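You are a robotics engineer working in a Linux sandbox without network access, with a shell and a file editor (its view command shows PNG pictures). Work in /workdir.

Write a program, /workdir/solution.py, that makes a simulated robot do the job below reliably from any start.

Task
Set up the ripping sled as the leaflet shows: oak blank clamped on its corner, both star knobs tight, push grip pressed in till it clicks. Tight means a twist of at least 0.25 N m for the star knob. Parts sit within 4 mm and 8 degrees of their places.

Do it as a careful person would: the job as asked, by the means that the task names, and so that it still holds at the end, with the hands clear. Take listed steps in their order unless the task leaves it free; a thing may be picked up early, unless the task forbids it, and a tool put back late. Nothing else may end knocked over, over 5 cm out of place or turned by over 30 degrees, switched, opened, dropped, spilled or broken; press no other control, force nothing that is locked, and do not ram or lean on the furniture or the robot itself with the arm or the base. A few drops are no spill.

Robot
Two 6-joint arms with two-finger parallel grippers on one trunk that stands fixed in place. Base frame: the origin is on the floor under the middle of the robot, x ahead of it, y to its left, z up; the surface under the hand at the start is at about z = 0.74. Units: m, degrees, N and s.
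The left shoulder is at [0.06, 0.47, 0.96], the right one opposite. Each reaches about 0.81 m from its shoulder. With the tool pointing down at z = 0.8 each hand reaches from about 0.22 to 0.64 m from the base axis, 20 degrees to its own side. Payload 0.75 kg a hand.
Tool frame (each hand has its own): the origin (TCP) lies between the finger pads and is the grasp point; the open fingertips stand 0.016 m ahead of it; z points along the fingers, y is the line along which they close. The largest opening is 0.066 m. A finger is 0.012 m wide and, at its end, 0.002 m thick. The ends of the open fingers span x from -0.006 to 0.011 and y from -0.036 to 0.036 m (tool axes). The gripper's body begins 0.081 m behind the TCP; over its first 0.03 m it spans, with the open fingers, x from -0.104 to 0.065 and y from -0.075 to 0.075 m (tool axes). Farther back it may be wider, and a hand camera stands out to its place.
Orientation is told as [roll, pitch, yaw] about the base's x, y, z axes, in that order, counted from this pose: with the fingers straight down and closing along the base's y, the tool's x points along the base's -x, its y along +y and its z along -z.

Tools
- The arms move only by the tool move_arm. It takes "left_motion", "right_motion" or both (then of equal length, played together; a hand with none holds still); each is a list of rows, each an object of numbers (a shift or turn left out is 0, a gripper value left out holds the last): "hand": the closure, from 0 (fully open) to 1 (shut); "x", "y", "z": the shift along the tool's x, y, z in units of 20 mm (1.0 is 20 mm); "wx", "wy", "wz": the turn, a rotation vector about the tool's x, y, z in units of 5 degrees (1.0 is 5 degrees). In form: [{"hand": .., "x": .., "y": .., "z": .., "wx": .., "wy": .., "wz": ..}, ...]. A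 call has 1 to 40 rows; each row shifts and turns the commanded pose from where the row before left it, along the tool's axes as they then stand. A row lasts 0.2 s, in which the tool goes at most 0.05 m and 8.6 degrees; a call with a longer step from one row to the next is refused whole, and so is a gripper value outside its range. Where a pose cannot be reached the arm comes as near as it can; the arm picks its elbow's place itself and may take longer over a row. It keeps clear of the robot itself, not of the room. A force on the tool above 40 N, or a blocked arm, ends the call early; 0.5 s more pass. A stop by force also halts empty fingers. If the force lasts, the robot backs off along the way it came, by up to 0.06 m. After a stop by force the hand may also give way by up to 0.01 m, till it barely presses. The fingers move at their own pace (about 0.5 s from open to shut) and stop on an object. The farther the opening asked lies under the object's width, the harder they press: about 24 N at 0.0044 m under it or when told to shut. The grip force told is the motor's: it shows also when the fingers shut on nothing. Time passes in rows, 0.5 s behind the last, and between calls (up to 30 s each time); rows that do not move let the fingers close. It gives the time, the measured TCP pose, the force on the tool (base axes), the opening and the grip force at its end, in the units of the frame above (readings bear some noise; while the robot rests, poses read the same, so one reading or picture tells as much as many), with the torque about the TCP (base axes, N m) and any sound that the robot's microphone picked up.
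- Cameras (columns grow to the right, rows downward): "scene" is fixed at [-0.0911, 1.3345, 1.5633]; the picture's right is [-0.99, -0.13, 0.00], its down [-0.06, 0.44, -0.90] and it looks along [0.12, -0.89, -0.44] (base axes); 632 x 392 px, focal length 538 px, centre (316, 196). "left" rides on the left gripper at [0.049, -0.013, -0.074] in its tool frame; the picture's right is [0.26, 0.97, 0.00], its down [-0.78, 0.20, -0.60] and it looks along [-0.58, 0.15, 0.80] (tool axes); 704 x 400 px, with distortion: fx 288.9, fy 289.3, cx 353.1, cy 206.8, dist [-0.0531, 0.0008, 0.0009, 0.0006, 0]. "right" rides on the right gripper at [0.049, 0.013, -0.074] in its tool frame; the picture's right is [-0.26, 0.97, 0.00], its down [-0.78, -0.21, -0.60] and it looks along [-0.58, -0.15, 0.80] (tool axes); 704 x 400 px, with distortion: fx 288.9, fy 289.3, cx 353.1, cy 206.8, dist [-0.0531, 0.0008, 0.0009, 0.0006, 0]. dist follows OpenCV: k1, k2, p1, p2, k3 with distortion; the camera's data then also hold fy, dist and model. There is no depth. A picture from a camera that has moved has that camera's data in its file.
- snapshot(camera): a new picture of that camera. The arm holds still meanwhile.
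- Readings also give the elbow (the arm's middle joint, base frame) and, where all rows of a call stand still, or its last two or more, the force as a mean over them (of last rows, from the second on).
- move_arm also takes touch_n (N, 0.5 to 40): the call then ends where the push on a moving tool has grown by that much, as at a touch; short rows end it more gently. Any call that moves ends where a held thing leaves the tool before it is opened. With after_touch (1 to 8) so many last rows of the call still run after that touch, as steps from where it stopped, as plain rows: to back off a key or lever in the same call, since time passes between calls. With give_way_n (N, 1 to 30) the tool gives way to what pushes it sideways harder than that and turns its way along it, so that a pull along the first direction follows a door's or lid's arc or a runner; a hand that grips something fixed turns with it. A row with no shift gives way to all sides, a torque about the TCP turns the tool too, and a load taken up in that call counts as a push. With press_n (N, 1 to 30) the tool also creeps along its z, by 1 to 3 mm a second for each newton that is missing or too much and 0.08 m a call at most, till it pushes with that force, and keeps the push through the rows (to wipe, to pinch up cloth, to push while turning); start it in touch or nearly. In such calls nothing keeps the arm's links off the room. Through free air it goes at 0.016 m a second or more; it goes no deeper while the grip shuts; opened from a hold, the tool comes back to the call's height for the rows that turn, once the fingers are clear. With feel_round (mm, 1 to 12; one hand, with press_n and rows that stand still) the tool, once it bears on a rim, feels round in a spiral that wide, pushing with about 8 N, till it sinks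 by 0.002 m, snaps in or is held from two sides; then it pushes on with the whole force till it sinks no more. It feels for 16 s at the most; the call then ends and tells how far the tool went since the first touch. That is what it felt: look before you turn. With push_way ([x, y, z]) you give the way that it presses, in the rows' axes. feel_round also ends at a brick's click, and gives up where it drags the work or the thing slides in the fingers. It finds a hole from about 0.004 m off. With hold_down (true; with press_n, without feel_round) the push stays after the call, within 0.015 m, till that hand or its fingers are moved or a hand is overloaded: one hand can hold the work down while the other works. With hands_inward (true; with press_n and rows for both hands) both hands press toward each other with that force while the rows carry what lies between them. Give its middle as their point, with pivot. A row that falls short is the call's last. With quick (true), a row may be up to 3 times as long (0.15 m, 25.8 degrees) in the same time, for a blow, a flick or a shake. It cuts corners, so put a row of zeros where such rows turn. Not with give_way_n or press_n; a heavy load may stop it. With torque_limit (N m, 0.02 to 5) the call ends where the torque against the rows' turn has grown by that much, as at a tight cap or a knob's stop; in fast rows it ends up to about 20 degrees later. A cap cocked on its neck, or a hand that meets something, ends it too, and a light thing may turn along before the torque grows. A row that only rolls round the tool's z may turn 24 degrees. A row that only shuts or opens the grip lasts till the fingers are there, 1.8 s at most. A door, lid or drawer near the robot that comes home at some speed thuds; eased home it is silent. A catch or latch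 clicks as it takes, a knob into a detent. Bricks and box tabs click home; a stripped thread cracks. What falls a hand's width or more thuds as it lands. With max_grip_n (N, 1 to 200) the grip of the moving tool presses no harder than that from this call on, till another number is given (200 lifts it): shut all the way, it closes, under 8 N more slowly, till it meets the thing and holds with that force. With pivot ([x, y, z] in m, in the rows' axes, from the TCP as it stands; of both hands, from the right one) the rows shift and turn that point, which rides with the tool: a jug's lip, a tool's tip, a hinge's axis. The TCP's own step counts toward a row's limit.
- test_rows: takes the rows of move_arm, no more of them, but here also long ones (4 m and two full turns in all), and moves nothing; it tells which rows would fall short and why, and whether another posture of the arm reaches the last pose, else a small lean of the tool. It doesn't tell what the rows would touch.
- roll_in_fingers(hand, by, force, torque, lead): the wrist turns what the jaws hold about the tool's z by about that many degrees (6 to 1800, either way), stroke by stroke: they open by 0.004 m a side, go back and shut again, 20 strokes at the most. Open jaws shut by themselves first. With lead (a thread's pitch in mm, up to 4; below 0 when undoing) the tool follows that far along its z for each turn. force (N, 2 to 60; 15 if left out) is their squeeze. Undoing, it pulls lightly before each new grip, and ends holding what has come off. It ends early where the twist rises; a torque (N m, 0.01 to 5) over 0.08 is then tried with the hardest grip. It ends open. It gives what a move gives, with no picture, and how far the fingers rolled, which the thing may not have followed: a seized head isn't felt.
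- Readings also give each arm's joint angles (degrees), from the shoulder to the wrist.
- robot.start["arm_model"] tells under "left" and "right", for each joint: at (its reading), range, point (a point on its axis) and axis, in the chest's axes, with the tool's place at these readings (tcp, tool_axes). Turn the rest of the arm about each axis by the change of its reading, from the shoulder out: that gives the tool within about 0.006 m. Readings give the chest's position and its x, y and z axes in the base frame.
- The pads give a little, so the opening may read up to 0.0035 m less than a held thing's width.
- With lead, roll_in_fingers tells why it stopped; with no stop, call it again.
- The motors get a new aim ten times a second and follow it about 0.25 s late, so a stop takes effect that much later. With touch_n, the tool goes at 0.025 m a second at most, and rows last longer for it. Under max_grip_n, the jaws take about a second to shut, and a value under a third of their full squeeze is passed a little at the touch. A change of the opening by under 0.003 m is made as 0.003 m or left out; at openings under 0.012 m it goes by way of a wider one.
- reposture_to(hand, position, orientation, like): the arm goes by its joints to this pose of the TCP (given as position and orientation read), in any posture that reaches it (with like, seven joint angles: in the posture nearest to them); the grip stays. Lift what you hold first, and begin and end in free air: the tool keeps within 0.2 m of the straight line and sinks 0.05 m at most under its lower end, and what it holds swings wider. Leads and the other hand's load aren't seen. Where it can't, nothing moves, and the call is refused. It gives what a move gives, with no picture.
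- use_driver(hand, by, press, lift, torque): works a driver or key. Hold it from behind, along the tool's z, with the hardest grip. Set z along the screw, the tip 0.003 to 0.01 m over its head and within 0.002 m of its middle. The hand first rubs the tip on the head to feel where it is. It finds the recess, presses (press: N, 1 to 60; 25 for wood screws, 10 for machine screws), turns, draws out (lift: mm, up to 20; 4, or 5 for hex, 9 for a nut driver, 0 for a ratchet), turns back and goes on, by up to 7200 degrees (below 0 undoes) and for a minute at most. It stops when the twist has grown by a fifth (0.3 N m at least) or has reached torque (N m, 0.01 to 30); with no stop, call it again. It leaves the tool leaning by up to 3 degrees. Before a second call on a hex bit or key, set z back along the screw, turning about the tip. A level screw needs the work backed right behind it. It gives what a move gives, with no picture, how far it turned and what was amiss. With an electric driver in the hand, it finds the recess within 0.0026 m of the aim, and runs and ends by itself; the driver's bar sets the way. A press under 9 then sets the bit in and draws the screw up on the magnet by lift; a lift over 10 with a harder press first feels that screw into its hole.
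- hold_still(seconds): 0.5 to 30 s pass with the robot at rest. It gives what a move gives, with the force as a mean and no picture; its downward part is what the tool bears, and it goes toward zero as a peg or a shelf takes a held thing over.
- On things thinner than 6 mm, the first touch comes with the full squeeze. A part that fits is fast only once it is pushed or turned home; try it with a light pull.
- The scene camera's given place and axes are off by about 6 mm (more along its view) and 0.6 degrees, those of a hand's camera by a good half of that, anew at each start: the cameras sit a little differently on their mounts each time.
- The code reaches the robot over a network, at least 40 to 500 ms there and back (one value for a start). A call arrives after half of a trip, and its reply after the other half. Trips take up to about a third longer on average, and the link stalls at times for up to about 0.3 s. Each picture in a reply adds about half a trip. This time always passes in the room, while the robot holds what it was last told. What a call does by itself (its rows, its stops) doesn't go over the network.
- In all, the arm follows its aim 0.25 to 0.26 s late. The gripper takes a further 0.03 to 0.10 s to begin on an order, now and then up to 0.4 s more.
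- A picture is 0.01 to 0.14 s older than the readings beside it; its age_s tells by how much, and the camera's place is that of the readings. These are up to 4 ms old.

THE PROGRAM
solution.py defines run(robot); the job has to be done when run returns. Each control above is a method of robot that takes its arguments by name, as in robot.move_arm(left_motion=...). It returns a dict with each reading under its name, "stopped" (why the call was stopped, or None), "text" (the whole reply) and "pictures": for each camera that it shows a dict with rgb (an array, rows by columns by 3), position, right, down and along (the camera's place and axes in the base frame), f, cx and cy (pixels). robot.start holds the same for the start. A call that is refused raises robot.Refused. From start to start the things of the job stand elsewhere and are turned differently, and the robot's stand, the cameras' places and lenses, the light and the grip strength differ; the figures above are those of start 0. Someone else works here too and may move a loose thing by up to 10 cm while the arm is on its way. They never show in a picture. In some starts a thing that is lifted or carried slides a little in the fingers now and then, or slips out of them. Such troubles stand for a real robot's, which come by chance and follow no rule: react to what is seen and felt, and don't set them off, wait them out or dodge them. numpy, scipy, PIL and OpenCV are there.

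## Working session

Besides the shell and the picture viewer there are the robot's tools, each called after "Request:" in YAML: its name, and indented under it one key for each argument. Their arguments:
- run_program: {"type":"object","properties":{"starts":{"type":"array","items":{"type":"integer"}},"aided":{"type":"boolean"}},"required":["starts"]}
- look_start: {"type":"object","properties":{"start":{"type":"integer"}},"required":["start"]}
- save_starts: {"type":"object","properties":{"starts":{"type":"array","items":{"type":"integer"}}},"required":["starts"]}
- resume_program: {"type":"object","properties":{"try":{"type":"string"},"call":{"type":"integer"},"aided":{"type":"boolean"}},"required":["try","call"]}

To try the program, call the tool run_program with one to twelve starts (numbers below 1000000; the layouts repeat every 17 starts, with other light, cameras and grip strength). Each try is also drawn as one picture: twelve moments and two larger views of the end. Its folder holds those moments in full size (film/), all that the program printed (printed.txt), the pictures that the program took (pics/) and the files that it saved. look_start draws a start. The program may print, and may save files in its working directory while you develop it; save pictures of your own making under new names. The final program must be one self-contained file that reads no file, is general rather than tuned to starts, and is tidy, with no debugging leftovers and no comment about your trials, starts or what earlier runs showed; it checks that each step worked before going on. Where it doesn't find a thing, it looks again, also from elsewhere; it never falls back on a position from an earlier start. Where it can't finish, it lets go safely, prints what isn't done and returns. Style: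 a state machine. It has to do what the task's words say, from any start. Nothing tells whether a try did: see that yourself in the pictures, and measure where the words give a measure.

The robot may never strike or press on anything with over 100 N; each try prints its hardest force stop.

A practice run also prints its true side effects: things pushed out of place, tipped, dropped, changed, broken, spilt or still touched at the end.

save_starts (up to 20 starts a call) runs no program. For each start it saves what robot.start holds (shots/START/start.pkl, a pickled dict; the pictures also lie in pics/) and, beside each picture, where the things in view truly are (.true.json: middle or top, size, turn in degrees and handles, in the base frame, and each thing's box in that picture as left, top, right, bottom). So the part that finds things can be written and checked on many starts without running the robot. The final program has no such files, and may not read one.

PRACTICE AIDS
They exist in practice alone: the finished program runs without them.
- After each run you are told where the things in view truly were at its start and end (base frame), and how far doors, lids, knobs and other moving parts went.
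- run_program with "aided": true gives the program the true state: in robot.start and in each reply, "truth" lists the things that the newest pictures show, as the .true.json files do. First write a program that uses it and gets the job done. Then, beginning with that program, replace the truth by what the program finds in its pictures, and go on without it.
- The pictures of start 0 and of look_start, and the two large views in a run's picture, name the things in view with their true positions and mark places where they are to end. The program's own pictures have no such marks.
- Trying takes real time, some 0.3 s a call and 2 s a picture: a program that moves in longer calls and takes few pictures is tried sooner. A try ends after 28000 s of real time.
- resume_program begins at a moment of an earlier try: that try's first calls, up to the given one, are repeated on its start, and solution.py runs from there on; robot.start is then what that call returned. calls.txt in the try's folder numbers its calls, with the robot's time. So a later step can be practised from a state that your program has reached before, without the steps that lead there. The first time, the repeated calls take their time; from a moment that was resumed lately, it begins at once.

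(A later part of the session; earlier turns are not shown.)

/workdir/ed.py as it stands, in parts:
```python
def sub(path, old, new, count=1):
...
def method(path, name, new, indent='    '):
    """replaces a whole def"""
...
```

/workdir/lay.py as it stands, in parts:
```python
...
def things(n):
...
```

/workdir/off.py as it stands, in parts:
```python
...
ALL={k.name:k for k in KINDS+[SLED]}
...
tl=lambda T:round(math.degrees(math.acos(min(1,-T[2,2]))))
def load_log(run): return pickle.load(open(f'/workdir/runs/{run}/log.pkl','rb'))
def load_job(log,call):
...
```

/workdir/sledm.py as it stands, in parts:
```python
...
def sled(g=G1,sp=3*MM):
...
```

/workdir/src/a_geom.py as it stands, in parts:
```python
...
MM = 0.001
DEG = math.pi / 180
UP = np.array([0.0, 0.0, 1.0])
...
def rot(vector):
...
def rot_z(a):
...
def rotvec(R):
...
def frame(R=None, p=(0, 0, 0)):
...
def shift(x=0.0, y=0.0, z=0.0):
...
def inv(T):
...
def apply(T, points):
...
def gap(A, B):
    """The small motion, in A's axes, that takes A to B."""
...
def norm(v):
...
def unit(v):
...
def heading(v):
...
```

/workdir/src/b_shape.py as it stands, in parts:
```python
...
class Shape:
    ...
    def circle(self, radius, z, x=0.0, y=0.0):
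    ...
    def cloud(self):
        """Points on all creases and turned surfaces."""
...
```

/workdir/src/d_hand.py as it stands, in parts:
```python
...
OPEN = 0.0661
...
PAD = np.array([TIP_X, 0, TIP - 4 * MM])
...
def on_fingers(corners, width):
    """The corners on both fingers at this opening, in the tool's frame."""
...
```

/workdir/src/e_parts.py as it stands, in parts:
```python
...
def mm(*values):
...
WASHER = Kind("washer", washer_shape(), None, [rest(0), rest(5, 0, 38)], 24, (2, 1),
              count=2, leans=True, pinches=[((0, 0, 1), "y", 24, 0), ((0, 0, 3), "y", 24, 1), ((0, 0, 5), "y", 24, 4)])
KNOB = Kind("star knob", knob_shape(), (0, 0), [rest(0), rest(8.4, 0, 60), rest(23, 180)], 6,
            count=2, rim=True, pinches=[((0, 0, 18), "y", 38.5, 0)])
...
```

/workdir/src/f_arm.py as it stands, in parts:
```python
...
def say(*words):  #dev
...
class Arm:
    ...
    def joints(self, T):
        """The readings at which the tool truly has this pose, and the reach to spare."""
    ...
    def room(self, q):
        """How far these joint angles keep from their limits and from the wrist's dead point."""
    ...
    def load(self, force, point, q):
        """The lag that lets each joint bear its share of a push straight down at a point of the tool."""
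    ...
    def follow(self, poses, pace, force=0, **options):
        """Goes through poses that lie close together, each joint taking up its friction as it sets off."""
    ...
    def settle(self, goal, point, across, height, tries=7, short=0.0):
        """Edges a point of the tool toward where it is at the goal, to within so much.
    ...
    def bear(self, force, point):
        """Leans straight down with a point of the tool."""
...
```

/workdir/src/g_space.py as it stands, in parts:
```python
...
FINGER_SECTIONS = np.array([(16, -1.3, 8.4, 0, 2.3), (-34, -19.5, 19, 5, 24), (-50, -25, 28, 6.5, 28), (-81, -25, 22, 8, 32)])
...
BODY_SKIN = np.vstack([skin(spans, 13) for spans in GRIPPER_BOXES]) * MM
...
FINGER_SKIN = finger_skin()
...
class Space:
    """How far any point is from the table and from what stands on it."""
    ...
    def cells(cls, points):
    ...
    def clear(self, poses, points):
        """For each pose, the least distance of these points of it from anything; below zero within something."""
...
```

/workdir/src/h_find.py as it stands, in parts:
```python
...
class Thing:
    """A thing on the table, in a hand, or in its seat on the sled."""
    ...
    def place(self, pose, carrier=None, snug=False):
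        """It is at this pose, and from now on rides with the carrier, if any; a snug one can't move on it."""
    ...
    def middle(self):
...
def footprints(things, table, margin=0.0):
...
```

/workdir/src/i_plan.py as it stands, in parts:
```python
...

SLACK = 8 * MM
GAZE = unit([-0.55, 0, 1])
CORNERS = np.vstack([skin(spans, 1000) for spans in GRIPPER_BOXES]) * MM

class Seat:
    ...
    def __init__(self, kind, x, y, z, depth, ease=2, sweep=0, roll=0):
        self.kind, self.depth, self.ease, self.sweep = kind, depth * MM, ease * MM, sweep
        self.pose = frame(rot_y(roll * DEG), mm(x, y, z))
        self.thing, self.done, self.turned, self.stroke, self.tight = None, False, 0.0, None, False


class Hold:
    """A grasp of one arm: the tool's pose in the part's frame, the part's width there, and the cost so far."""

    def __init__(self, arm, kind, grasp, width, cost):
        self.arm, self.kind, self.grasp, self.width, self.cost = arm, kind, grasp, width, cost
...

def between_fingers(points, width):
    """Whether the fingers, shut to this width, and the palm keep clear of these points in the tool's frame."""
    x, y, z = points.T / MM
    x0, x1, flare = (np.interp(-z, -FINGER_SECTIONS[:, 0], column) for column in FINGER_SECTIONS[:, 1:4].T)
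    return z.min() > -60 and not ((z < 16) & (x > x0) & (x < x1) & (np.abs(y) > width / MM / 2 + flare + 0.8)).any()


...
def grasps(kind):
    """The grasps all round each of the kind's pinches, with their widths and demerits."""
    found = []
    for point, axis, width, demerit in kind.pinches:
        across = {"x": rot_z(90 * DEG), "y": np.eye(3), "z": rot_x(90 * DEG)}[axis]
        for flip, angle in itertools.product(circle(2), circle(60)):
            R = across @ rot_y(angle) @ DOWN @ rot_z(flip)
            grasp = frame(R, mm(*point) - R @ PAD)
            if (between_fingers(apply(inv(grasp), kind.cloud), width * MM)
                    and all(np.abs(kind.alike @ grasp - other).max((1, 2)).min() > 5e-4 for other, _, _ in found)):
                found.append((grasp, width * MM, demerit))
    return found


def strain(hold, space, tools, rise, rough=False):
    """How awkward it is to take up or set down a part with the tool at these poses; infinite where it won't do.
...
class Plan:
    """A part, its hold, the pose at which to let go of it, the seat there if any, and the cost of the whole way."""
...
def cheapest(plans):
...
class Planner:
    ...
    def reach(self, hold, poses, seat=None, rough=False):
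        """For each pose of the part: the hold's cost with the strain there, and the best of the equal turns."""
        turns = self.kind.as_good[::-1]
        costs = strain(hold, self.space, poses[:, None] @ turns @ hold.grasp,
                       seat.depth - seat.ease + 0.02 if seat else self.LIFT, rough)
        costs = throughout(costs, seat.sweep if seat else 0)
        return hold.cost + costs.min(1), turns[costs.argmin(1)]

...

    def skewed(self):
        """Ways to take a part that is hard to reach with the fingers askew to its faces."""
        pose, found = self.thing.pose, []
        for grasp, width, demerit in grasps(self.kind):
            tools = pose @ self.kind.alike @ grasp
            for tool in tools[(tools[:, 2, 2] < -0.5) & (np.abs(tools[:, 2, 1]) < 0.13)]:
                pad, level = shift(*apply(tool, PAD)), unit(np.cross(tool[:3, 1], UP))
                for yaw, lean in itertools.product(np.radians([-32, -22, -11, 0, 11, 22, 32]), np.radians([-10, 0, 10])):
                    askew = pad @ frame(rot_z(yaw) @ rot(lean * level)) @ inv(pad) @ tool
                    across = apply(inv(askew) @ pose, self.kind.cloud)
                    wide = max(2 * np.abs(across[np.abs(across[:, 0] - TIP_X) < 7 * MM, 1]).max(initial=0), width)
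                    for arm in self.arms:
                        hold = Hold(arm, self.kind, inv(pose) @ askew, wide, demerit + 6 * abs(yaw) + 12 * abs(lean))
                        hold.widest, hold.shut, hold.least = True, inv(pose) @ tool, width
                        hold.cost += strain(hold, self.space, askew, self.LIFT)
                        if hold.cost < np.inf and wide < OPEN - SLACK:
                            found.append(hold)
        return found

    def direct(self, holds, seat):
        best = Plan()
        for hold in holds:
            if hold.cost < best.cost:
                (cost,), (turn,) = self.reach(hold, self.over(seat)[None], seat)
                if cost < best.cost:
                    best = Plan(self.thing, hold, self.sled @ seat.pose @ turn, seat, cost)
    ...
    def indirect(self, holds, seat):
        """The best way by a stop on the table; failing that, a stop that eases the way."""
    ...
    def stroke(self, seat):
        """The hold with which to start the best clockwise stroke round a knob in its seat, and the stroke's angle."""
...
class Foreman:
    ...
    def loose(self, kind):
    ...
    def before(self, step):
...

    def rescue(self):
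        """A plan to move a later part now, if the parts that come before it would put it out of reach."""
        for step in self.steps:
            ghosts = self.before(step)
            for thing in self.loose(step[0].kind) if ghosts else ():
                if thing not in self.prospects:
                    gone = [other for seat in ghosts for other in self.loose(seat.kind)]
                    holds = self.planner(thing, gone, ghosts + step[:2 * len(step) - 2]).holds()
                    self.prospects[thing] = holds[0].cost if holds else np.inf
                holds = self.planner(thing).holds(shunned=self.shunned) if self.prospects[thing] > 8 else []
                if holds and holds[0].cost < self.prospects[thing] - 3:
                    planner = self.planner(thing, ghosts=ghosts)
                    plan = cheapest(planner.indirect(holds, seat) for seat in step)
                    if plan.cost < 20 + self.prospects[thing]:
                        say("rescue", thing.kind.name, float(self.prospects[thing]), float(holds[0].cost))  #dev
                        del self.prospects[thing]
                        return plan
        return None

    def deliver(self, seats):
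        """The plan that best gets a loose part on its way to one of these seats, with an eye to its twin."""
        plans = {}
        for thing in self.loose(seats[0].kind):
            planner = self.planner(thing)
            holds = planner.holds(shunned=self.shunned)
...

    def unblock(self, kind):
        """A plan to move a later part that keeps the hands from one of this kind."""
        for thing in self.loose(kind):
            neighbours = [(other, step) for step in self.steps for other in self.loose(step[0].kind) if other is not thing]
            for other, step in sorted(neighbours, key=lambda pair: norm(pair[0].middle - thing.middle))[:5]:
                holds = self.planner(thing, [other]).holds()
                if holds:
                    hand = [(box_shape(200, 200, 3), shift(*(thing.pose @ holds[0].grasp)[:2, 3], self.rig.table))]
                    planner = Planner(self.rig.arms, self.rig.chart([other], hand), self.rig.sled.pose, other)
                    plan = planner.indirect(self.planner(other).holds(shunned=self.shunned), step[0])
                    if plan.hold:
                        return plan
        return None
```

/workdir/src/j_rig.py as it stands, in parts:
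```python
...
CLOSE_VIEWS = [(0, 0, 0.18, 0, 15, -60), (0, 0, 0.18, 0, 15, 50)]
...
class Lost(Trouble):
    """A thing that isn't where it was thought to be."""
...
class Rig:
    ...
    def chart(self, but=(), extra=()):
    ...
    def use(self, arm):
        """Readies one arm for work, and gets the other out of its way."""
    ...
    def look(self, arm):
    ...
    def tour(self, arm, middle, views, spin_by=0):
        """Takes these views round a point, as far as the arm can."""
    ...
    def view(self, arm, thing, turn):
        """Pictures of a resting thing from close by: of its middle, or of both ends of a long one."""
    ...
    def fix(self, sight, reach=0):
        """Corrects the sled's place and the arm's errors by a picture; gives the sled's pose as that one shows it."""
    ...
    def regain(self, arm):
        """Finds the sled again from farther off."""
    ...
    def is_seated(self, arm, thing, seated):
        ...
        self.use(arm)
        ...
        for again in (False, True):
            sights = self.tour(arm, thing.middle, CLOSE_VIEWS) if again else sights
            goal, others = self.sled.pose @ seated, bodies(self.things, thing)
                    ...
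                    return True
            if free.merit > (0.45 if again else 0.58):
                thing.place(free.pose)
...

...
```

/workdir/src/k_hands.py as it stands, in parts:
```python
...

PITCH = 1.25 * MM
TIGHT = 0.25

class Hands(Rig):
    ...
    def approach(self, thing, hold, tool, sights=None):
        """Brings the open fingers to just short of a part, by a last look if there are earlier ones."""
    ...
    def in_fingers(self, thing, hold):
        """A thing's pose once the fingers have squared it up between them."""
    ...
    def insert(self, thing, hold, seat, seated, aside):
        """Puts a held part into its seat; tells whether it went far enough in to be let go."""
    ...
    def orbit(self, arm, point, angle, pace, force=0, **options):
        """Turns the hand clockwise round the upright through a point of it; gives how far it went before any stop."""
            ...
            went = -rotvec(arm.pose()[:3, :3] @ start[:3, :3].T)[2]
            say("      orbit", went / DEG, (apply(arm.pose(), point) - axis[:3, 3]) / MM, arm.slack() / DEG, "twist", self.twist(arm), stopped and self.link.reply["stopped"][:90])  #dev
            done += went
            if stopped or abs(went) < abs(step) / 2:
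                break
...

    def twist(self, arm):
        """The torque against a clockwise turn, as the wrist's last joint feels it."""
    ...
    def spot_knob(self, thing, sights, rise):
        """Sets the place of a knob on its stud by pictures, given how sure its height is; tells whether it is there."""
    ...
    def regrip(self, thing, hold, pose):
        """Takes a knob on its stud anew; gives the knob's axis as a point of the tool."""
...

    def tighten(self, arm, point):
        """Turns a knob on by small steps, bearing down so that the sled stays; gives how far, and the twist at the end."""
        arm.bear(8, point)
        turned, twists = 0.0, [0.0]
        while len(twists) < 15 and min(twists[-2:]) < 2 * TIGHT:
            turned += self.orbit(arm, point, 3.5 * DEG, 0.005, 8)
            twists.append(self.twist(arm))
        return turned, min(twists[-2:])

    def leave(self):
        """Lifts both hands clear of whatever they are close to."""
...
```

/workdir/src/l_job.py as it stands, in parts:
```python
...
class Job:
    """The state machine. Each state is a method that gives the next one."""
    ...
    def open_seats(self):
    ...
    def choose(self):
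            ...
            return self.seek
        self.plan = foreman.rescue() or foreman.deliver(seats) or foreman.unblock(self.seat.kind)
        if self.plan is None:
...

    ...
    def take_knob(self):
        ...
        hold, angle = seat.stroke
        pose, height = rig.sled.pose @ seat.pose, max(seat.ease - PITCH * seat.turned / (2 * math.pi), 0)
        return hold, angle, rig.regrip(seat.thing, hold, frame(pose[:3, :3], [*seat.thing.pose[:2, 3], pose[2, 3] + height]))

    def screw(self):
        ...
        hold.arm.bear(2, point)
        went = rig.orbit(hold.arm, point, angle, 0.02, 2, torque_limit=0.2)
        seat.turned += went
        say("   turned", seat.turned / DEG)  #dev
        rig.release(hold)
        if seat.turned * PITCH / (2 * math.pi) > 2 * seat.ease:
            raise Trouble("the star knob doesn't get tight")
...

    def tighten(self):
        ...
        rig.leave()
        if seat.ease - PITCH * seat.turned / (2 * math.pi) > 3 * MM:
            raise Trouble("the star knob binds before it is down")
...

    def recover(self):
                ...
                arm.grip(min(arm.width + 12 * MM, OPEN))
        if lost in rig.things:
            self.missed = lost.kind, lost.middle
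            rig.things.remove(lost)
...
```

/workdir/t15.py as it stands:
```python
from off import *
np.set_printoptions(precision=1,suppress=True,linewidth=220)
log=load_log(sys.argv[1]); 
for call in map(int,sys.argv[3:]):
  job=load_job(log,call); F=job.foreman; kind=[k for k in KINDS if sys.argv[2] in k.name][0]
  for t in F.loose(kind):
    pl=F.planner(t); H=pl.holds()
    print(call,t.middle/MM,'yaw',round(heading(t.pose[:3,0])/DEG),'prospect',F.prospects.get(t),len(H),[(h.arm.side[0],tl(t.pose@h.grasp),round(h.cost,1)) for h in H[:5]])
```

View /workdir/v/a.png

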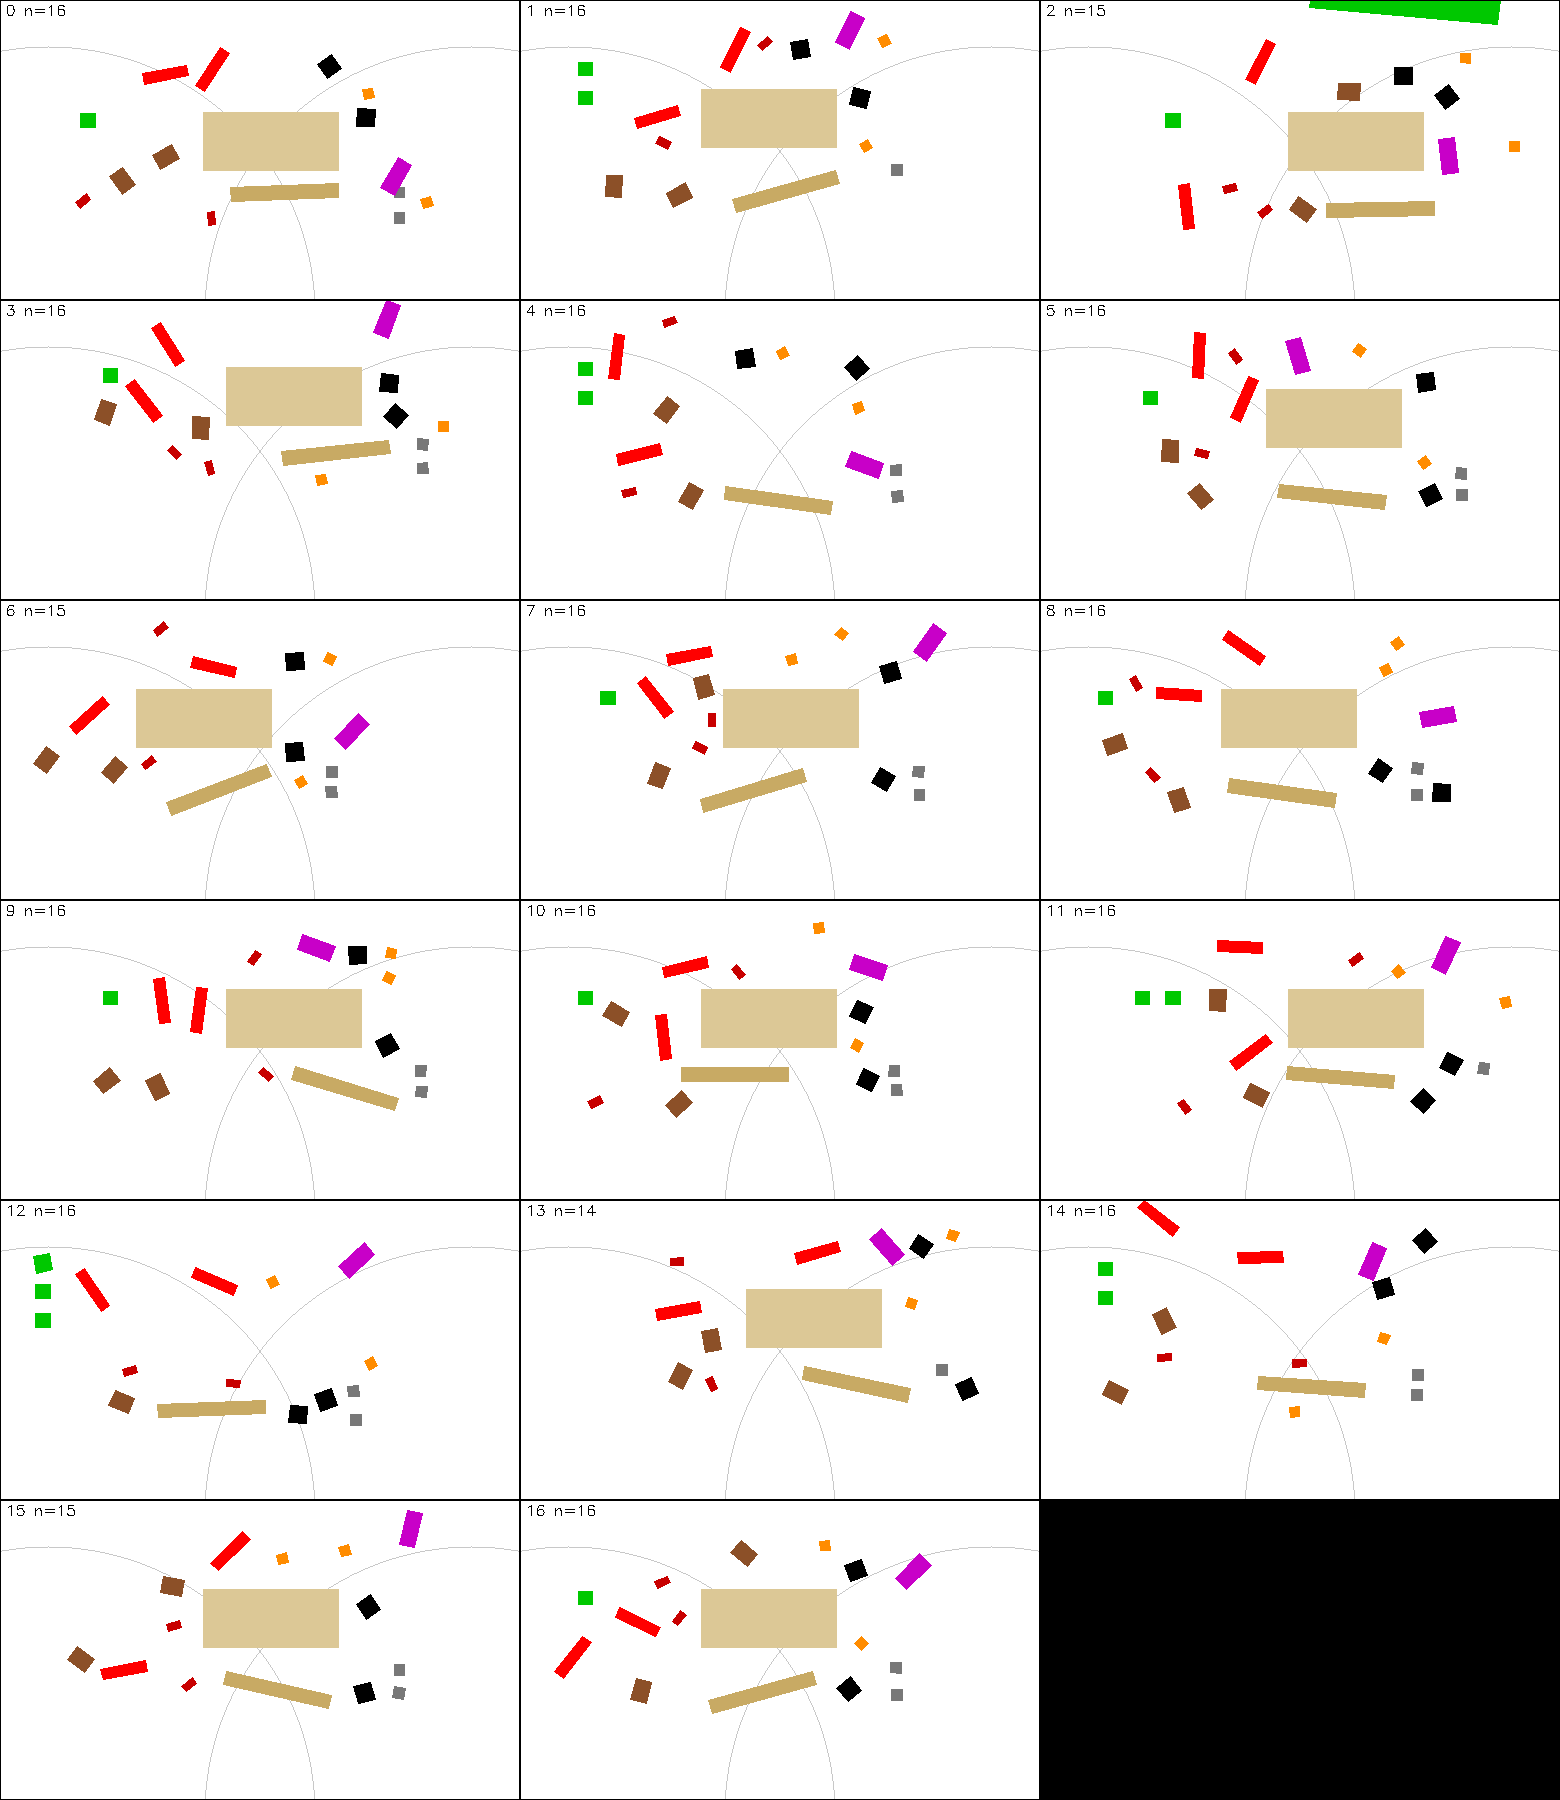

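```bash
cd /workdir; cp -r src old_src7; cat ed.py; cat > e1.py <<'EOF'
from ed import *
# ---- twist
method('k_hands','twist','''    def twist(self, arm, point):
        """The torque against a clockwise turn round the upright through a point of the tool."""
        lever = arm.pose()[:3, :3] @ point
        return float(arm.readings["ft_torque"][2] - np.cross(lever, arm.readings["wrist_force"])[2])
''')
sub('k_hands','"twist", self.twist(arm), stopped','"twist", self.twist(arm, point), stopped')
sub('k_hands','''            if stopped or abs(went) < abs(step) / 2:''','''            if stopped or abs(went) < abs(step) / 2 or self.twist(arm, point) > 1.3 * TIGHT:''')
method('k_hands','tighten','''    def tighten(self, arm, point):
        """Turns a knob on by small steps, bearing down so that the sled stays; gives how far, and the most twist held."""
        arm.bear(8, point)
        turned, twists, held = 0.0, [0.0], 0.0
        while len(twists) < 15 and held < 2 * TIGHT:
            turned += self.orbit(arm, point, 3.5 * DEG, 0.005, 8)
            twists.append(self.twist(arm, point))
            held = max(held, min(twists[-2:]))
        return turned, held
''')
method('k_hands','regrip','''    def regrip(self, thing, hold, seated):
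        """Takes a knob on its stud anew, which is given in the sled's frame; gives the knob's axis as a point of the tool."""
        arm, pose = hold.arm, self.sled.pose @ seated
        pose[:2, 3] = thing.pose[:2, 3]
        tool, axis = pose @ hold.grasp, shift(*pose[:3, 3])
        thing.place(pose, self.gauge)
        back = rotvec(tool[:3, :3] @ arm.pose()[:3, :3].T)[2] % (2 * math.pi)
        off = gap(axis @ frame(rot_z(back)) @ inv(axis) @ arm.pose(), tool)
        near = norm(off[:3]) < 6 * MM and norm(off[3:]) < 6 * DEG and back < 270 * DEG
        if near:
            arm.follow([axis @ frame(rot_z(a - back)) @ inv(axis) @ tool for a in np.linspace(0, back, 25)[1:]], 0.03)
        if not near or not self.spot_knob(thing, [self.look(arm)], 0.8):
            self.leave()
            self.use(arm)
            sights = self.view(arm, thing, tool[:3, :3])
            if self.fix(sights[0], 21) is None:
                self.regain(arm)
            thing.place(self.sled.pose @ seated, self.gauge)
            if not (self.spot_knob(thing, sights, 0.8) or self.spot_knob(thing, self.tour(arm, thing.middle, CLOSE_VIEWS), 3)):
                raise Lost(thing)
            self.approach(thing, hold, thing.pose @ hold.grasp)
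            self.spot_knob(thing, [self.look(arm)], 0.8)
        arm.settle(thing.pose @ hold.grasp, PAD, MM, 1.5 * MM, 4)
        self.grasp(thing, hold)
        return apply(inv(arm.pose()), apply(self.in_fingers(thing, hold), mm(0, 0, 18)))
''')
sub('l_job','''        pose, height = rig.sled.pose @ seat.pose, max(seat.ease - PITCH * seat.turned / (2 * math.pi), 0)
        return hold, angle, rig.regrip(seat.thing, hold, frame(pose[:3, :3], [*seat.thing.pose[:2, 3], pose[2, 3] + height]))
''','''        return hold, angle, rig.regrip(seat.thing, hold, shift(z=max(seat.height, 0)) @ seat.pose)
''')
sub('l_job','''        went = rig.orbit(hold.arm, point, angle, 0.02, 2, torque_limit=0.2)
''','''        went = rig.orbit(hold.arm, point, angle, 0.02, 2, **({"torque_limit": 0.2} if seat.height < 0.7 * PITCH else {}))
''')
sub('l_job','if seat.turned * PITCH / (2 * math.pi) > 2 * seat.ease:','if seat.height < -seat.ease:')
sub('l_job','if seat.ease - PITCH * seat.turned / (2 * math.pi) > 3 * MM:','if seat.height > 3 * MM:')
sub('l_job','''        if lost in rig.things:
''','''        if lost in rig.things and not (lost is self.seat.thing and self.seat.turned > 4 * math.pi):
''')
sub('k_hands','PITCH = 1.25 * MM\n','')
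sub('i_plan','SLACK = 8 * MM\n','SLACK = 8 * MM\nPITCH = 1.25 * MM\n')
sub('i_plan','''        self.thing, self.done, self.turned, self.stroke, self.tight = None, False, 0.0, None, False
''','''        self.thing, self.done, self.turned, self.stroke, self.tight = None, False, 0.0, None, False

    @property
    def height(self):
        """How far a knob still has to be screwed down."""
        return self.ease - PITCH * self.turned / (2 * math.pi)
''')
# ---- seat check
sub('j_rig','sights = self.tour(arm, thing.middle, CLOSE_VIEWS) if again else sights','sights = sights + self.tour(arm, thing.middle, CLOSE_VIEWS) if again else sights')
sub('j_rig','if free.merit > (0.45 if again else 0.58):','if free.merit > (0.45 if again else max(0.58, snug.merit + 0.22)):')
# ---- planner
sub('i_plan','''def between_fingers(points, width):
    """Whether the fingers, shut to this width, and the palm keep clear of these points in the tool's frame."""
    x, y, z = points.T / MM
    x0, x1, flare = (np.interp(-z, -FINGER_SECTIONS[:, 0], column) for column in FINGER_SECTIONS[:, 1:4].T)
    return z.min() > -60 and not ((z < 16) & (x > x0) & (x < x1) & (np.abs(y) > width / MM / 2 + flare + 0.8)).any()
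''','''def span(points):
    """The least opening at which the fingers keep clear of points in the tool's frame; infinite if the palm doesn't."""
    x, y, z = points.T / MM
    x0, x1, flare = (np.interp(-z, -FINGER_SECTIONS[:, 0], column) for column in FINGER_SECTIONS[:, 1:4].T)
    return 2 * MM * (np.abs(y) - flare)[(z < 16) & (x > x0) & (x < x1)].max(initial=0) if z.min() > -60 else np.inf
''')
sub('i_plan','if (between_fingers(apply(inv(grasp), kind.cloud), width * MM)','if (span(apply(inv(grasp), kind.cloud)) <= (width + 1.6) * MM')
sub('i_plan','poses[:, None] @ turns @ hold.grasp,','poses[:, None] @ turns @ hold.shut,')
method('i_plan','skewed','''    def skewed(self):
        """Ways to take a part that is hard to reach with the fingers askew to its faces, which turn it as they shut."""
        pose, options = self.thing.pose, []
        swept = np.vstack([apply(shift(z=-z) @ pose, self.kind.cloud[::2]) for z in mm(0, 6, 12, 24)])
        yaws, leans, rises = np.array(list(itertools.product(circle(45)[:13] - 48 * DEG, np.radians([-9, 0, 9]), mm(0, 3)))).T
        for grasp, width, demerit in grasps(self.kind):
            tools = pose @ self.kind.alike @ grasp
            for tool in tools[(tools[:, 2, 2] < -0.5) & (np.abs(tools[:, 2, 1]) < 0.13)]:
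                pad, level = shift(*apply(tool, PAD)), unit(np.cross(tool[:3, 1], UP))
                turns = [frame(rot_z(yaw) @ rot(lean * level), rise * UP) for yaw, lean, rise in zip(yaws, leans, rises)]
                askew, costs = pad @ np.array(turns) @ inv(pad) @ tool, demerit + 6 * abs(yaws) + 12 * abs(leans) + 300 * rises
                for arm in self.arms:
                    rough = costs + strain(Hold(arm, self.kind, grasp, width, 0), self.space, askew, self.LIFT, True)
                    options += [(rough[k], costs[k], arm, askew[k], shift(z=rises[k]) @ tool, width)
                                for k in np.flatnonzero(rough < np.inf)]
        found = []
        for _, cost, arm, askew, tool, width in sorted(options, key=lambda option: option[0])[:600]:
            wide = max(span(apply(inv(askew), swept)), width)
            if wide < OPEN - SLACK and len(found) < 24:
                hold = Hold(arm, self.kind, inv(pose) @ askew, wide, cost)
                hold.widest, hold.shut, hold.least = True, inv(pose) @ tool, width
                hold.cost += strain(hold, self.space, askew, self.LIFT)
                found += [hold] if hold.cost < np.inf else []
        return found
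''')
method('i_plan','rescue','''    def rescue(self):
        """A plan to move a later part now, or what is in its way, if the parts before it would put it out of reach."""
        for step in self.steps:
            ghosts = self.before(step)
            for thing in self.loose(step[0].kind) if ghosts else ():
                fresh = thing not in self.prospects
                if fresh:
                    gone = [other for seat in ghosts for other in self.loose(seat.kind)]
                    holds = self.planner(thing, gone, ghosts + step[:2 * len(step) - 2]).holds()
                    self.prospects[thing] = holds[0].cost if holds else np.inf
                prospect, plan = self.prospects[thing], Plan()
                holds = self.planner(thing).holds(shunned=self.shunned) if prospect > 8 else []
                if holds and holds[0].cost < prospect - 3:
                    planner = self.planner(thing, ghosts=ghosts)
                    plan = cheapest(planner.indirect(holds, seat) for seat in step)
                elif fresh and prospect == np.inf:
                    plan = self.unblock([thing]) or plan
                if plan.cost < 20 + prospect:
                    say("rescue", thing.kind.name, float(prospect), float(plan.cost))  #dev
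                    del self.prospects[thing]
                    self.prospects.pop(plan.thing, None)
                    return plan
        return None
''')
sub('i_plan','''    def unblock(self, kind):
        """A plan to move a later part that keeps the hands from one of this kind."""
        for thing in self.loose(kind):
''','''    def unblock(self, things):
        """A plan to move another part that keeps the hands from one of these."""
        for thing in things:
''')
sub('l_job','foreman.unblock(self.seat.kind)','foreman.unblock(foreman.loose(self.seat.kind))')
EOF
./py e1.py; time ./py t15.py 021_start110 bar 60 450; time ./py t15.py 021_start106 knob 77
```

```text
def sub(path, old, new, count=1):
    p='/workdir/src/'+path; s=open(p).read()
    assert s.count(old)>=1, ('missing', path, old[:70])
    assert count!=1 or s.count(old)==1, ('twice', path, old[:70])
    open(p,'w').write(s.replace(old,new))
def method(path, name, new, indent='    '):
    """replaces a whole def"""
    import re
    p='/workdir/src/'+path; s=open(p).read()
    m=re.search(r'^'+indent+r'def '+name+r'\(.*?(?=\n+'+(indent+r'(def |# ---|@)|\n\n\n\S|' if indent else r'(def |class |# ---|@|[A-Z_]+ = )|')+r'\n*\Z)',s,re.S|re.M)
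    assert m,('no def',name)
    open(p,'w').write(s[:m.start()]+new.strip('\n')+s[m.end():] if new else s[:m.start()].rstrip('\n')+s[m.end():])
60 [547.1 274.1 749. ] yaw -93 prospect 0.6371423954182921 129 [('l', 0, np.float64(0.6)), ('l', 0, np.float64(0.6)), ('l', 6, np.float64(0.7)), ('l', 6, np.float64(0.7)), ('l', 6, np.float64(0.7))]
60 [652.2 129.7 748.4] yaw -124 prospect inf 0 []
450 [652.2 129.7 748.4] yaw -124 prospect inf 0 []
77 [ 605.  -174.   750.5] yaw 14 prospect 0.14469415112897316 15 [('r', 12, np.float64(0.1)), ('r', 12, np.float64(0.2)), ('r', 18, np.float64(0.3)), ('r', 18, np.float64(0.4)), ('r', 24, np.float64(0.6))]
77 [676.3  19.  749.9] yaw 63 prospect inf 0 []Traceback (most recent call last):
  File "/workdir/e1.py", line 3, in <module>
    method('k_hands','twist','''    def twist(self, arm, point):
    ~~~~~~^^^^^^^^^^^^^^^^^^^^^^^^^^^^^^^^^^^^^^^^^^^^^^^^^^^^^^
            """The torque against a clockwise turn round the upright through a point of the tool."""
            ^^^^^^^^^^^^^^^^^^^^^^^^^^^^^^^^^^^^^^^^^^^^^^^^^^^^^^^^^^^^^^^^^^^^^^^^^^^^^^^^^^^^^^^^
            lever = arm.pose()[:3, :3] @ point
            ^^^^^^^^^^^^^^^^^^^^^^^^^^^^^^^^^^
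            return float(arm.readings["ft_torque"][2] - np.cross(lever, arm.readings["wrist_force"])[2])
            ^^^^^^^^^^^^^^^^^^^^^^^^^^^^^^^^^^^^^^^^^^^^^^^^^^^^^^^^^^^^^^^^^^^^^^^^^^^^^^^^^^^^^^^^^^^^
    ''')
    ^^^^
  File "/workdir/ed.py", line 9, in method
    p='/workdir/src/'+path; s=open(p).read()
                              ~~~~^^^
FileNotFoundError: [Errno 2] No such file or directory: '/workdir/src/k_hands'

real	0m4.451s
user	0m4.314s
sys	0m0.280s

real	0m1.798s
user	0m1.841s
sys	0m0.160s
```

```bash
cd /workdir; sed -i "s#p='/workdir/src/'+path;#p='/workdir/src/'+path+('' if path.endswith('.py') else '.py');#" ed.py; ./py e1.py && (time ./py t15.py 021_start110 bar 60 450; time ./py t15.py 021_start106 knob 77)
```

```text
60 [547.1 274.1 749. ] yaw -93 prospect 0.6371423954182921 129 [('l', 0, np.float64(0.6)), ('l', 0, np.float64(0.6)), ('l', 6, np.float64(0.7)), ('l', 6, np.float64(0.7)), ('l', 6, np.float64(0.7))]
60 [652.2 129.7 748.4] yaw -124 prospect inf 12 [('l', 37, np.float64(13.0)), ('l', 37, np.float64(13.3)), ('l', 31, np.float64(13.4)), ('l', 37, np.float64(13.6)), ('l', 37, np.float64(13.7))]
450 [652.2 129.7 748.4] yaw -124 prospect inf 5 [('l', 37, np.float64(13.9)), ('l', 37, np.float64(14.2)), ('l', 32, np.float64(14.4)), ('l', 43, np.float64(14.7)), ('l', 31, np.float64(14.7))]
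77 [ 605.  -174.   750.5] yaw 14 prospect 0.14469415112897316 15 [('r', 12, np.float64(0.1)), ('r', 12, np.float64(0.2)), ('r', 18, np.float64(0.3)), ('r', 18, np.float64(0.4)), ('r', 24, np.float64(0.6))]
77 [676.3  19.  749.9] yaw 63 prospect inf 0 []
real	0m2.794s
user	0m2.781s
sys	0m0.216s

real	0m1.170s
user	0m1.268s
sys	0m0.104s
```

```bash
cd /workdir; cat > t3.py <<'EOF'
"""t3.py world[/seed] ...   world = N or RUN:call"""
from off import *
class R:
    def __init__(s,n): s.start=pickle.load(open(f'shots/{n}/start.pkl','rb'))
def world(name):
    if ':' in name:
        run,call=name.split(':'); log=load_log(run); job=load_job(log,int(call) if call else sorted(log['keeps'])[1]); job.foreman.prospects={}; return job
    n=int(name); W=pickle.load(open(f'v/world{n}.pkl','rb')); job=Job(R(n)); rig=job.rig; rig.things=things=[Thing(ALL[k],p) for k,p in W['things']]; rig.sled=things[0]
    rig.clutter=W['H']*~(footprints(things,.74,.012)&(W['H']<.03)); fp=footprints(things,.74,.008); hull=np.zeros(fp.shape,np.uint8); cv2.fillConvexPoly(hull,cv2.convexHull(np.argwhere(fp)[:,::-1].astype(np.int32)),1)
    rig.bare=(W['bare']|footprints(things[1:],.74,.012))&(cv2.dilate(hull,np.ones((13,13)))>0); return job
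def disturb(rig,t,rng):
    sp=rig.chart([t])
    for _ in range(100):
        a=rng.uniform(0,6.28); d=rng.uniform(.04,.1); m=shift(*t.middle); P=shift(d*math.cos(a),d*math.sin(a))@m@frame(rot_z(rng.uniform(-.6,.6)))@inv(m)@t.pose
        c=apply(P,t.kind.middle); r,cc=Space.cells(apply(P,t.kind.cloud))
        if cv2.dilate(sp.heights,np.ones((9,9)))[r,cc].max()<1e-3 and .27<c[0]<.73 and min(norm(c-a.shoulder) for a in rig.arms)<.79:
            t.place(P); rig.clutter[footprints([t],rig.table,.015)]=0; return c
def simulate(arg):
    name,_,seed=arg.partition('/'); job=world(name); rig=job.rig; t0=time.time(); txt=''; F=job.foreman; rng=np.random.default_rng(int(seed or 0)); when=[]
    if seed:
        far=[t for t in rig.things[1:] if t.kind.pinches and t.kind is not WASHER and t.middle[0]>.5]; when=[far[i] for i in rng.permutation(len(far))[:2]]
    for it in range(45):
        seats=job.open_seats()
        if not seats: break
        if not F.loose(seats[0].kind): txt+=' none'; seats[0].done=True; continue
        p=F.rescue(); tag='!' if p else ''
        p=p or F.deliver(seats)
        if not p: p=F.unblock(F.loose(seats[0].kind)); tag='U'
        if not p:
            t=F.loose(seats[0].kind)[0]; txt+=f' NOPLAN-{seats[0].kind.name[-4:]}{(t.middle[:2]/MM).round()}y{heading(t.pose[:3,0])/DEG:.0f}'; t.place(rig.sled.pose@seats[0].pose); seats[0].thing=t; seats[0].done=True; continue
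        if p.thing in when:
            when.remove(p.thing); c=disturb(rig,p.thing,rng); F.prospects.pop(p.thing,None); txt+=f" <{p.thing.kind.name.split()[-1][:2]}>"; continue
        if not seed or p.cost>9 or tag: txt+=f" {tag}{p.thing.kind.name.split()[-1][:2]}:{p.hold.arm.side[0].upper()}{tl(p.thing.pose@p.hold.grasp)}{'>' if p.seat else '~'}{tl(p.target@p.hold.shut)}({p.cost:.0f})"
        p.thing.place(p.target)
        if p.seat:
            p.seat.thing=p.thing; p.seat.done=True
            if p.seat.kind is KNOB and not seed:
                h,a=F.planner(p.thing).stroke(p.seat); txt+=f"[{h.arm.side[0]}{tl(h.grasp)}x{a/DEG:.0f}({h.cost:.0f})]"
    else: txt+=' ENDLESS'
    print(arg,f'{time.time()-t0:.0f}s',txt,flush=True)
if __name__=='__main__':
    for a in sys.argv[1:]: simulate(a)
EOF
export OMP_NUM_THREADS=1 OPENBLAS_NUM_THREADS=1; (./py t3.py 021_start106:77 0 1 2 3 4 5 > v/p1.txt 2>&1 &  ./py t3.py 021_start110: 6 7 8 9 10 11 > v/p2.txt 2>&1; wait); cat v/p1.txt v/p2.txt
```

```text
021_start106:77 27s  bl:L0>0(1) bl:L30>30(4) st:L0>0(0) st:L43~42(7) st:R0>0(0) gr:R35>48(4) po:R18>18(1) po:L54>54(12) bl:L0>45(2) ba:L12>12(2) ba:L0~0(6) ba:R18>18(2) wa:R11>12(1) wa:R41>42(6) kn:R18>18(1)[r30x120(5)] NOPLAN-knob[676.  19.]y63
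0 17s  bl:L0>0(0) bl:L6~6(4) bl:R0>0(0) st:L0>0(0) st:R12>12(0) gr:R20~13(7) gr:R41>42(4) po:R0>0(0) po:R30>30(2) bl:R1>45(2) ba:L6>6(1) ba:L18~18(9) ba:R0>0(1) wa:R2>0(0) wa:R22>24(2) kn:R0>0(0)[r0x240(2)] kn:R30>30(2)[l12x150(3)]
1 27s  !kn:R48~48(11) bl:L0>0(0) bl:L30>30(4) st:L0>0(0) st:L54~54(10) st:R0>0(0) gr:R37>48(5) po:R18>18(1) po:R24~24(8) po:L12>12(0) bl:R0>45(2) ba:L6>6(1) ba:L36~36(14) ba:R12>12(2) wa:R10>12(0) wa:R40>42(5) kn:L6>6(0)[l12x150(3)] kn:R18>18(1)[r30x120(5)]
2 14s  bl:R0>0(0) bl:R12>12(1) st:L0>0(0) st:R6>6(0) gr:R34>48(4) po:R0>0(0) po:R6>6(0) bl:R0>45(2) ba:L36>36(6) ba:L0~0(4) ba:R0>0(1) wa:R0>0(0) wa:R5>6(0) kn:R0>0(0)[r0x240(2)] kn:R6>6(0)[r0x240(2)]
3 18s  bl:L24>24(4) bl:L0~0(3) bl:R6>6(1) st:L12>12(0) st:R36>36(3) gr:R33~11(11) gr:R29>54(4) po:R12>12(0) po:R42>42(3) bl:R0>45(2) ba:L36>36(5) ba:L24~24(11) ba:R6>6(1) wa:R6>6(0) wa:R29>30(2) kn:R12>12(0)[r24x150(4)] kn:R36>36(3)[l48x90(8)]
4 28s  bl:L0>0(0) bl:L30>30(4) st:L0>0(0) st:L43~42(6) st:R0>0(0) gr:R35>48(4) po:R18>18(1) po:L54>54(11) bl:R0>45(2) ba:L6>6(2) ba:L0~0(6) ba:R18>18(2) wa:R11>12(0) wa:R41>42(5) kn:R18>18(1)[r30x120(5)] kn:L36>36(9)[l12x150(3)]
5 15s  bl:L18>18(2) bl:L0~0(4) bl:R18>18(2) st:L0>0(0) st:L24~24(4) st:R18>18(1) gr:R43>48(10) po:R0>0(0) po:R30>30(2) bl:R0>45(2) ba:L30>30(3) ba:L6~6(5) ba:R0>0(1) wa:R2>0(0) wa:R22>24(1) kn:R0>0(0)[r0x240(2)] kn:R24>24(2)[r30x90(6)]
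021_start110: 29s  bl:L0>0(0) bl:L30>30(4) st:L0>0(0) st:L6~6(3) st:R0>0(0) gr:R48>48(5) po:R18>18(1) po:R25~24(8) po:L12>12(0) bl:L0>45(2) ba:L6>6(1) ba:L32~30(20) ba:R18>18(2) wa:R16>18(1) wa:R41>42(6) kn:R18>18(1)[r36x120(5)] kn:L42>42(5)[l12x150(3)]
6 16s  bl:L0>0(0) bl:L0>0(0) st:L0>0(0) st:L30>30(2) gr:R14~1(8) gr:L35>48(4) po:L18>18(1) po:R48>48(5) bl:L0>45(2) ba:L0>0(1) ba:L24~24(11) ba:L12>12(2) wa:L31>30(3) wa:R29>30(3) kn:L24>24(1)[l0x240(2)] kn:R42>42(4)[l24x120(4)]
7 14s  bl:L0>0(1) bl:L24~24(4) bl:R0>0(0) st:L0>0(0) st:L18~18(3) st:R0>0(0) gr:R29>54(5) po:R36>36(3) po:R42>42(5) bl:L0>45(2) ba:L12>12(2) ba:L18~18(7) ba:R6>6(1) wa:R6>6(0) wa:R28>30(3) kn:R6>6(0)[r12x150(3)] kn:R36>36(4)[l30x120(5)]
8 22s  !ba:L37~36(19) bl:L0>0(0) bl:L30>30(4) st:L0>0(0) st:L6~6(3) st:R0>0(0) gr:R48>48(5) po:R18>18(1) po:R18~18(8) po:L12>12(0) bl:L0>45(2) ba:L6>6(1) ba:L0~0(6) ba:R18>18(2) wa:R12>12(0) wa:R41>42(5) kn:R18>18(1)[r30x120(5)] none
9 14s  bl:L18>18(2) bl:L0~0(3) bl:R12>12(1) st:R0>0(0) st:L42>42(6) gr:R40>42(4) po:R0>0(0) po:R24>24(2) bl:R1>45(2) ba:L30>30(5) ba:L0~0(5) ba:R6>6(1) wa:R2>0(0) wa:R22>24(1) kn:R0>0(0)[r0x240(2)] kn:R24>24(2)[r30x90(6)]
10 23s  bl:L0>0(0) bl:L30>30(4) st:L0>0(0) st:L24~24(4) st:R0>0(0) gr:R7~7(6) gr:R41>42(4) po:R18>18(1) po:R48~48(13) po:L12>12(0) bl:L0>45(2) ba:L6>6(1) ba:L12~12(7) ba:R12>12(2) wa:R11>12(0) wa:R12>42(8) kn:R18>18(1)[r30x120(5)] kn:L48>48(6)[l12x150(3)]
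11 17s  bl:R12>12(1) bl:L36>36(5) st:L12>12(0) st:R24>24(2) gr:R2~1(6) gr:R41>42(4) po:R0>0(0) po:R18>18(1) bl:R1>45(2) ba:L0~0(5) ba:R0>0(1) ba:L36~36(12) ba:R12>12(2) wa:R1>0(0) wa:R10>12(0) kn:R0>0(0)[r0x240(2)] kn:R12>12(1)[r24x120(4)]
```

```bash
cd /workdir; cat > t16.py <<'EOF'
from t3 import *
job=world('021_start106:77'); rig=job.rig; F=job.foreman; t=F.loose(KNOB)[1]
np.set_printoptions(precision=1,suppress=True,linewidth=220)
others=[o for o in rig.things[1:] if o is not t and o.kind.pinches]
sp=rig.chart([t]+others)
for arm in rig.arms:
  print(arm.side,arm.errors[:3]/MM, norm((t.middle-arm.shoulder)[:2]))
  for grasp,width,dem in grasps(KNOB):
    if not 45<tl(grasp)<66: continue
    tools=t.pose@KNOB.as_good@grasp; q,spare=arm.joints(tools); k=spare.argmax(); T=tools[k]
    if spare[k]>-.003: print(tl(T),'camdown' if T[2,0]<0 else 'camup','spare %.1f'%(spare[k]/MM),'q',q[k]/DEG,'room %.0f'%(arm.room(q[k])/DEG),'fing %.1f body %.1f'%(sp.clear(T,np.vstack(on_fingers(FINGER_SKIN,width+SLACK)))/MM,sp.clear(T,BODY_SKIN)/MM),strain(Hold(arm,KNOB,grasp,width,0),sp,T,.045))
H=sp.heights[200:300,270:380]; cv2.imwrite('v/a.png',cv2.resize(cv2.applyColorMap(np.uint8(np.sqrt(H[::-1,::-1]/.1).clip(0,1)*255),2),None,fx=5,fy=5,interpolation=0))
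EOF
./py t16.py
```

```text
left [-0.3  1.4 -0.4] 0.763866063519252
54 camup spare 7.9 q [ 35.1  77.5  29.6  14.6  20.5 159.6] room -38 fing 10.5 body -27.4 inf
60 camup spare 16.6 q [ 34.9  75.4  38.   39.5   9.9 134.7] room -27 fing 10.5 body -43.3 inf
60 camdown spare 14.1 q [ 35.   75.8  35.9  33.1  11.2 -38.9] room -29 fing 10.5 body 2.6 inf
54 camdown spare 4.5 q [ 35.1  79.2  25.1  12.5  23.3 -18.1] room -46 fing 10.5 body 13.5 inf
right [ 0.5 -1.2  0.5] 0.7866167879768341
```

```bash
cd /workdir; ./py -c "
import pickle
s=pickle.load(open('shots/0/start.pkl','rb')); print(s['arm_model']['left']['range'])
"; ./py - <<'EOF'
from off import *
import json,glob
sys.path.insert(0,'.')
from lay import things
S=np.array([[.06,.47],[.06,-.47]])
for n in range(17):
    T=[t for t in things(n) if t['centre'][2]<.85]
    d=sorted([(min(norm(np.array(t['centre'][:2])-s) for s in S),t['name']) for t in T],reverse=True)[:3]
    print(n,[(round(a,3),b) for a,b in d])
EOF
```

```text
[[-175.0, 175.0], [-104.0, 70.0], [0.0, 0.0], [2.0, 178.0], [-175.0, 175.0], [-105.0, 126.0], [-175.0, 175.0]]
0 [(0.652, 'clamp bar'), (0.633, 'star knob'), (0.589, 'clamp bar')]
1 [(0.741, 'end stop'), (0.723, 'star knob'), (0.703, 'push grip')]
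2 [(0.677, 'clamp bar'), (0.61, 'vee block'), (0.579, 'star knob')]
3 [(0.679, 'push grip'), (0.653, 'clamp bar'), (0.623, 'ripping sled')]
4 [(0.74, 'heel post'), (0.688, 'star knob'), (0.685, 'end stop')]
5 [(0.737, 'push grip'), (0.674, 'heel post'), (0.657, 'end stop')]
6 [(0.683, 'star knob'), (0.678, 'end stop'), (0.658, 'clamp bar')]
7 [(0.717, 'heel post'), (0.704, 'heel post'), (0.632, 'clamp bar')]
8 [(0.683, 'clamp bar'), (0.649, 'heel post'), (0.62, 'ripping sled')]
9 [(0.728, 'end stop'), (0.683, 'push grip'), (0.626, 'star knob')]
10 [(0.741, 'heel post'), (0.655, 'end stop'), (0.62, 'ripping sled')]
11 [(0.68, 'clamp bar'), (0.661, 'end stop'), (0.592, 'heel post')]
12 [(0.678, 'heel post'), (0.633, 'clamp bar'), (0.616, 'push grip')]
13 [(0.696, 'clamp bar'), (0.635, 'push grip'), (0.623, 'heel post')]
14 [(0.685, 'clamp bar'), (0.674, 'clamp bar'), (0.638, 'push grip')]
15 [(0.708, 'clamp bar'), (0.704, 'heel post'), (0.647, 'heel post')]
16 [(0.7, 'heel post'), (0.697, 'vee block'), (0.62, 'ripping sled')]
```

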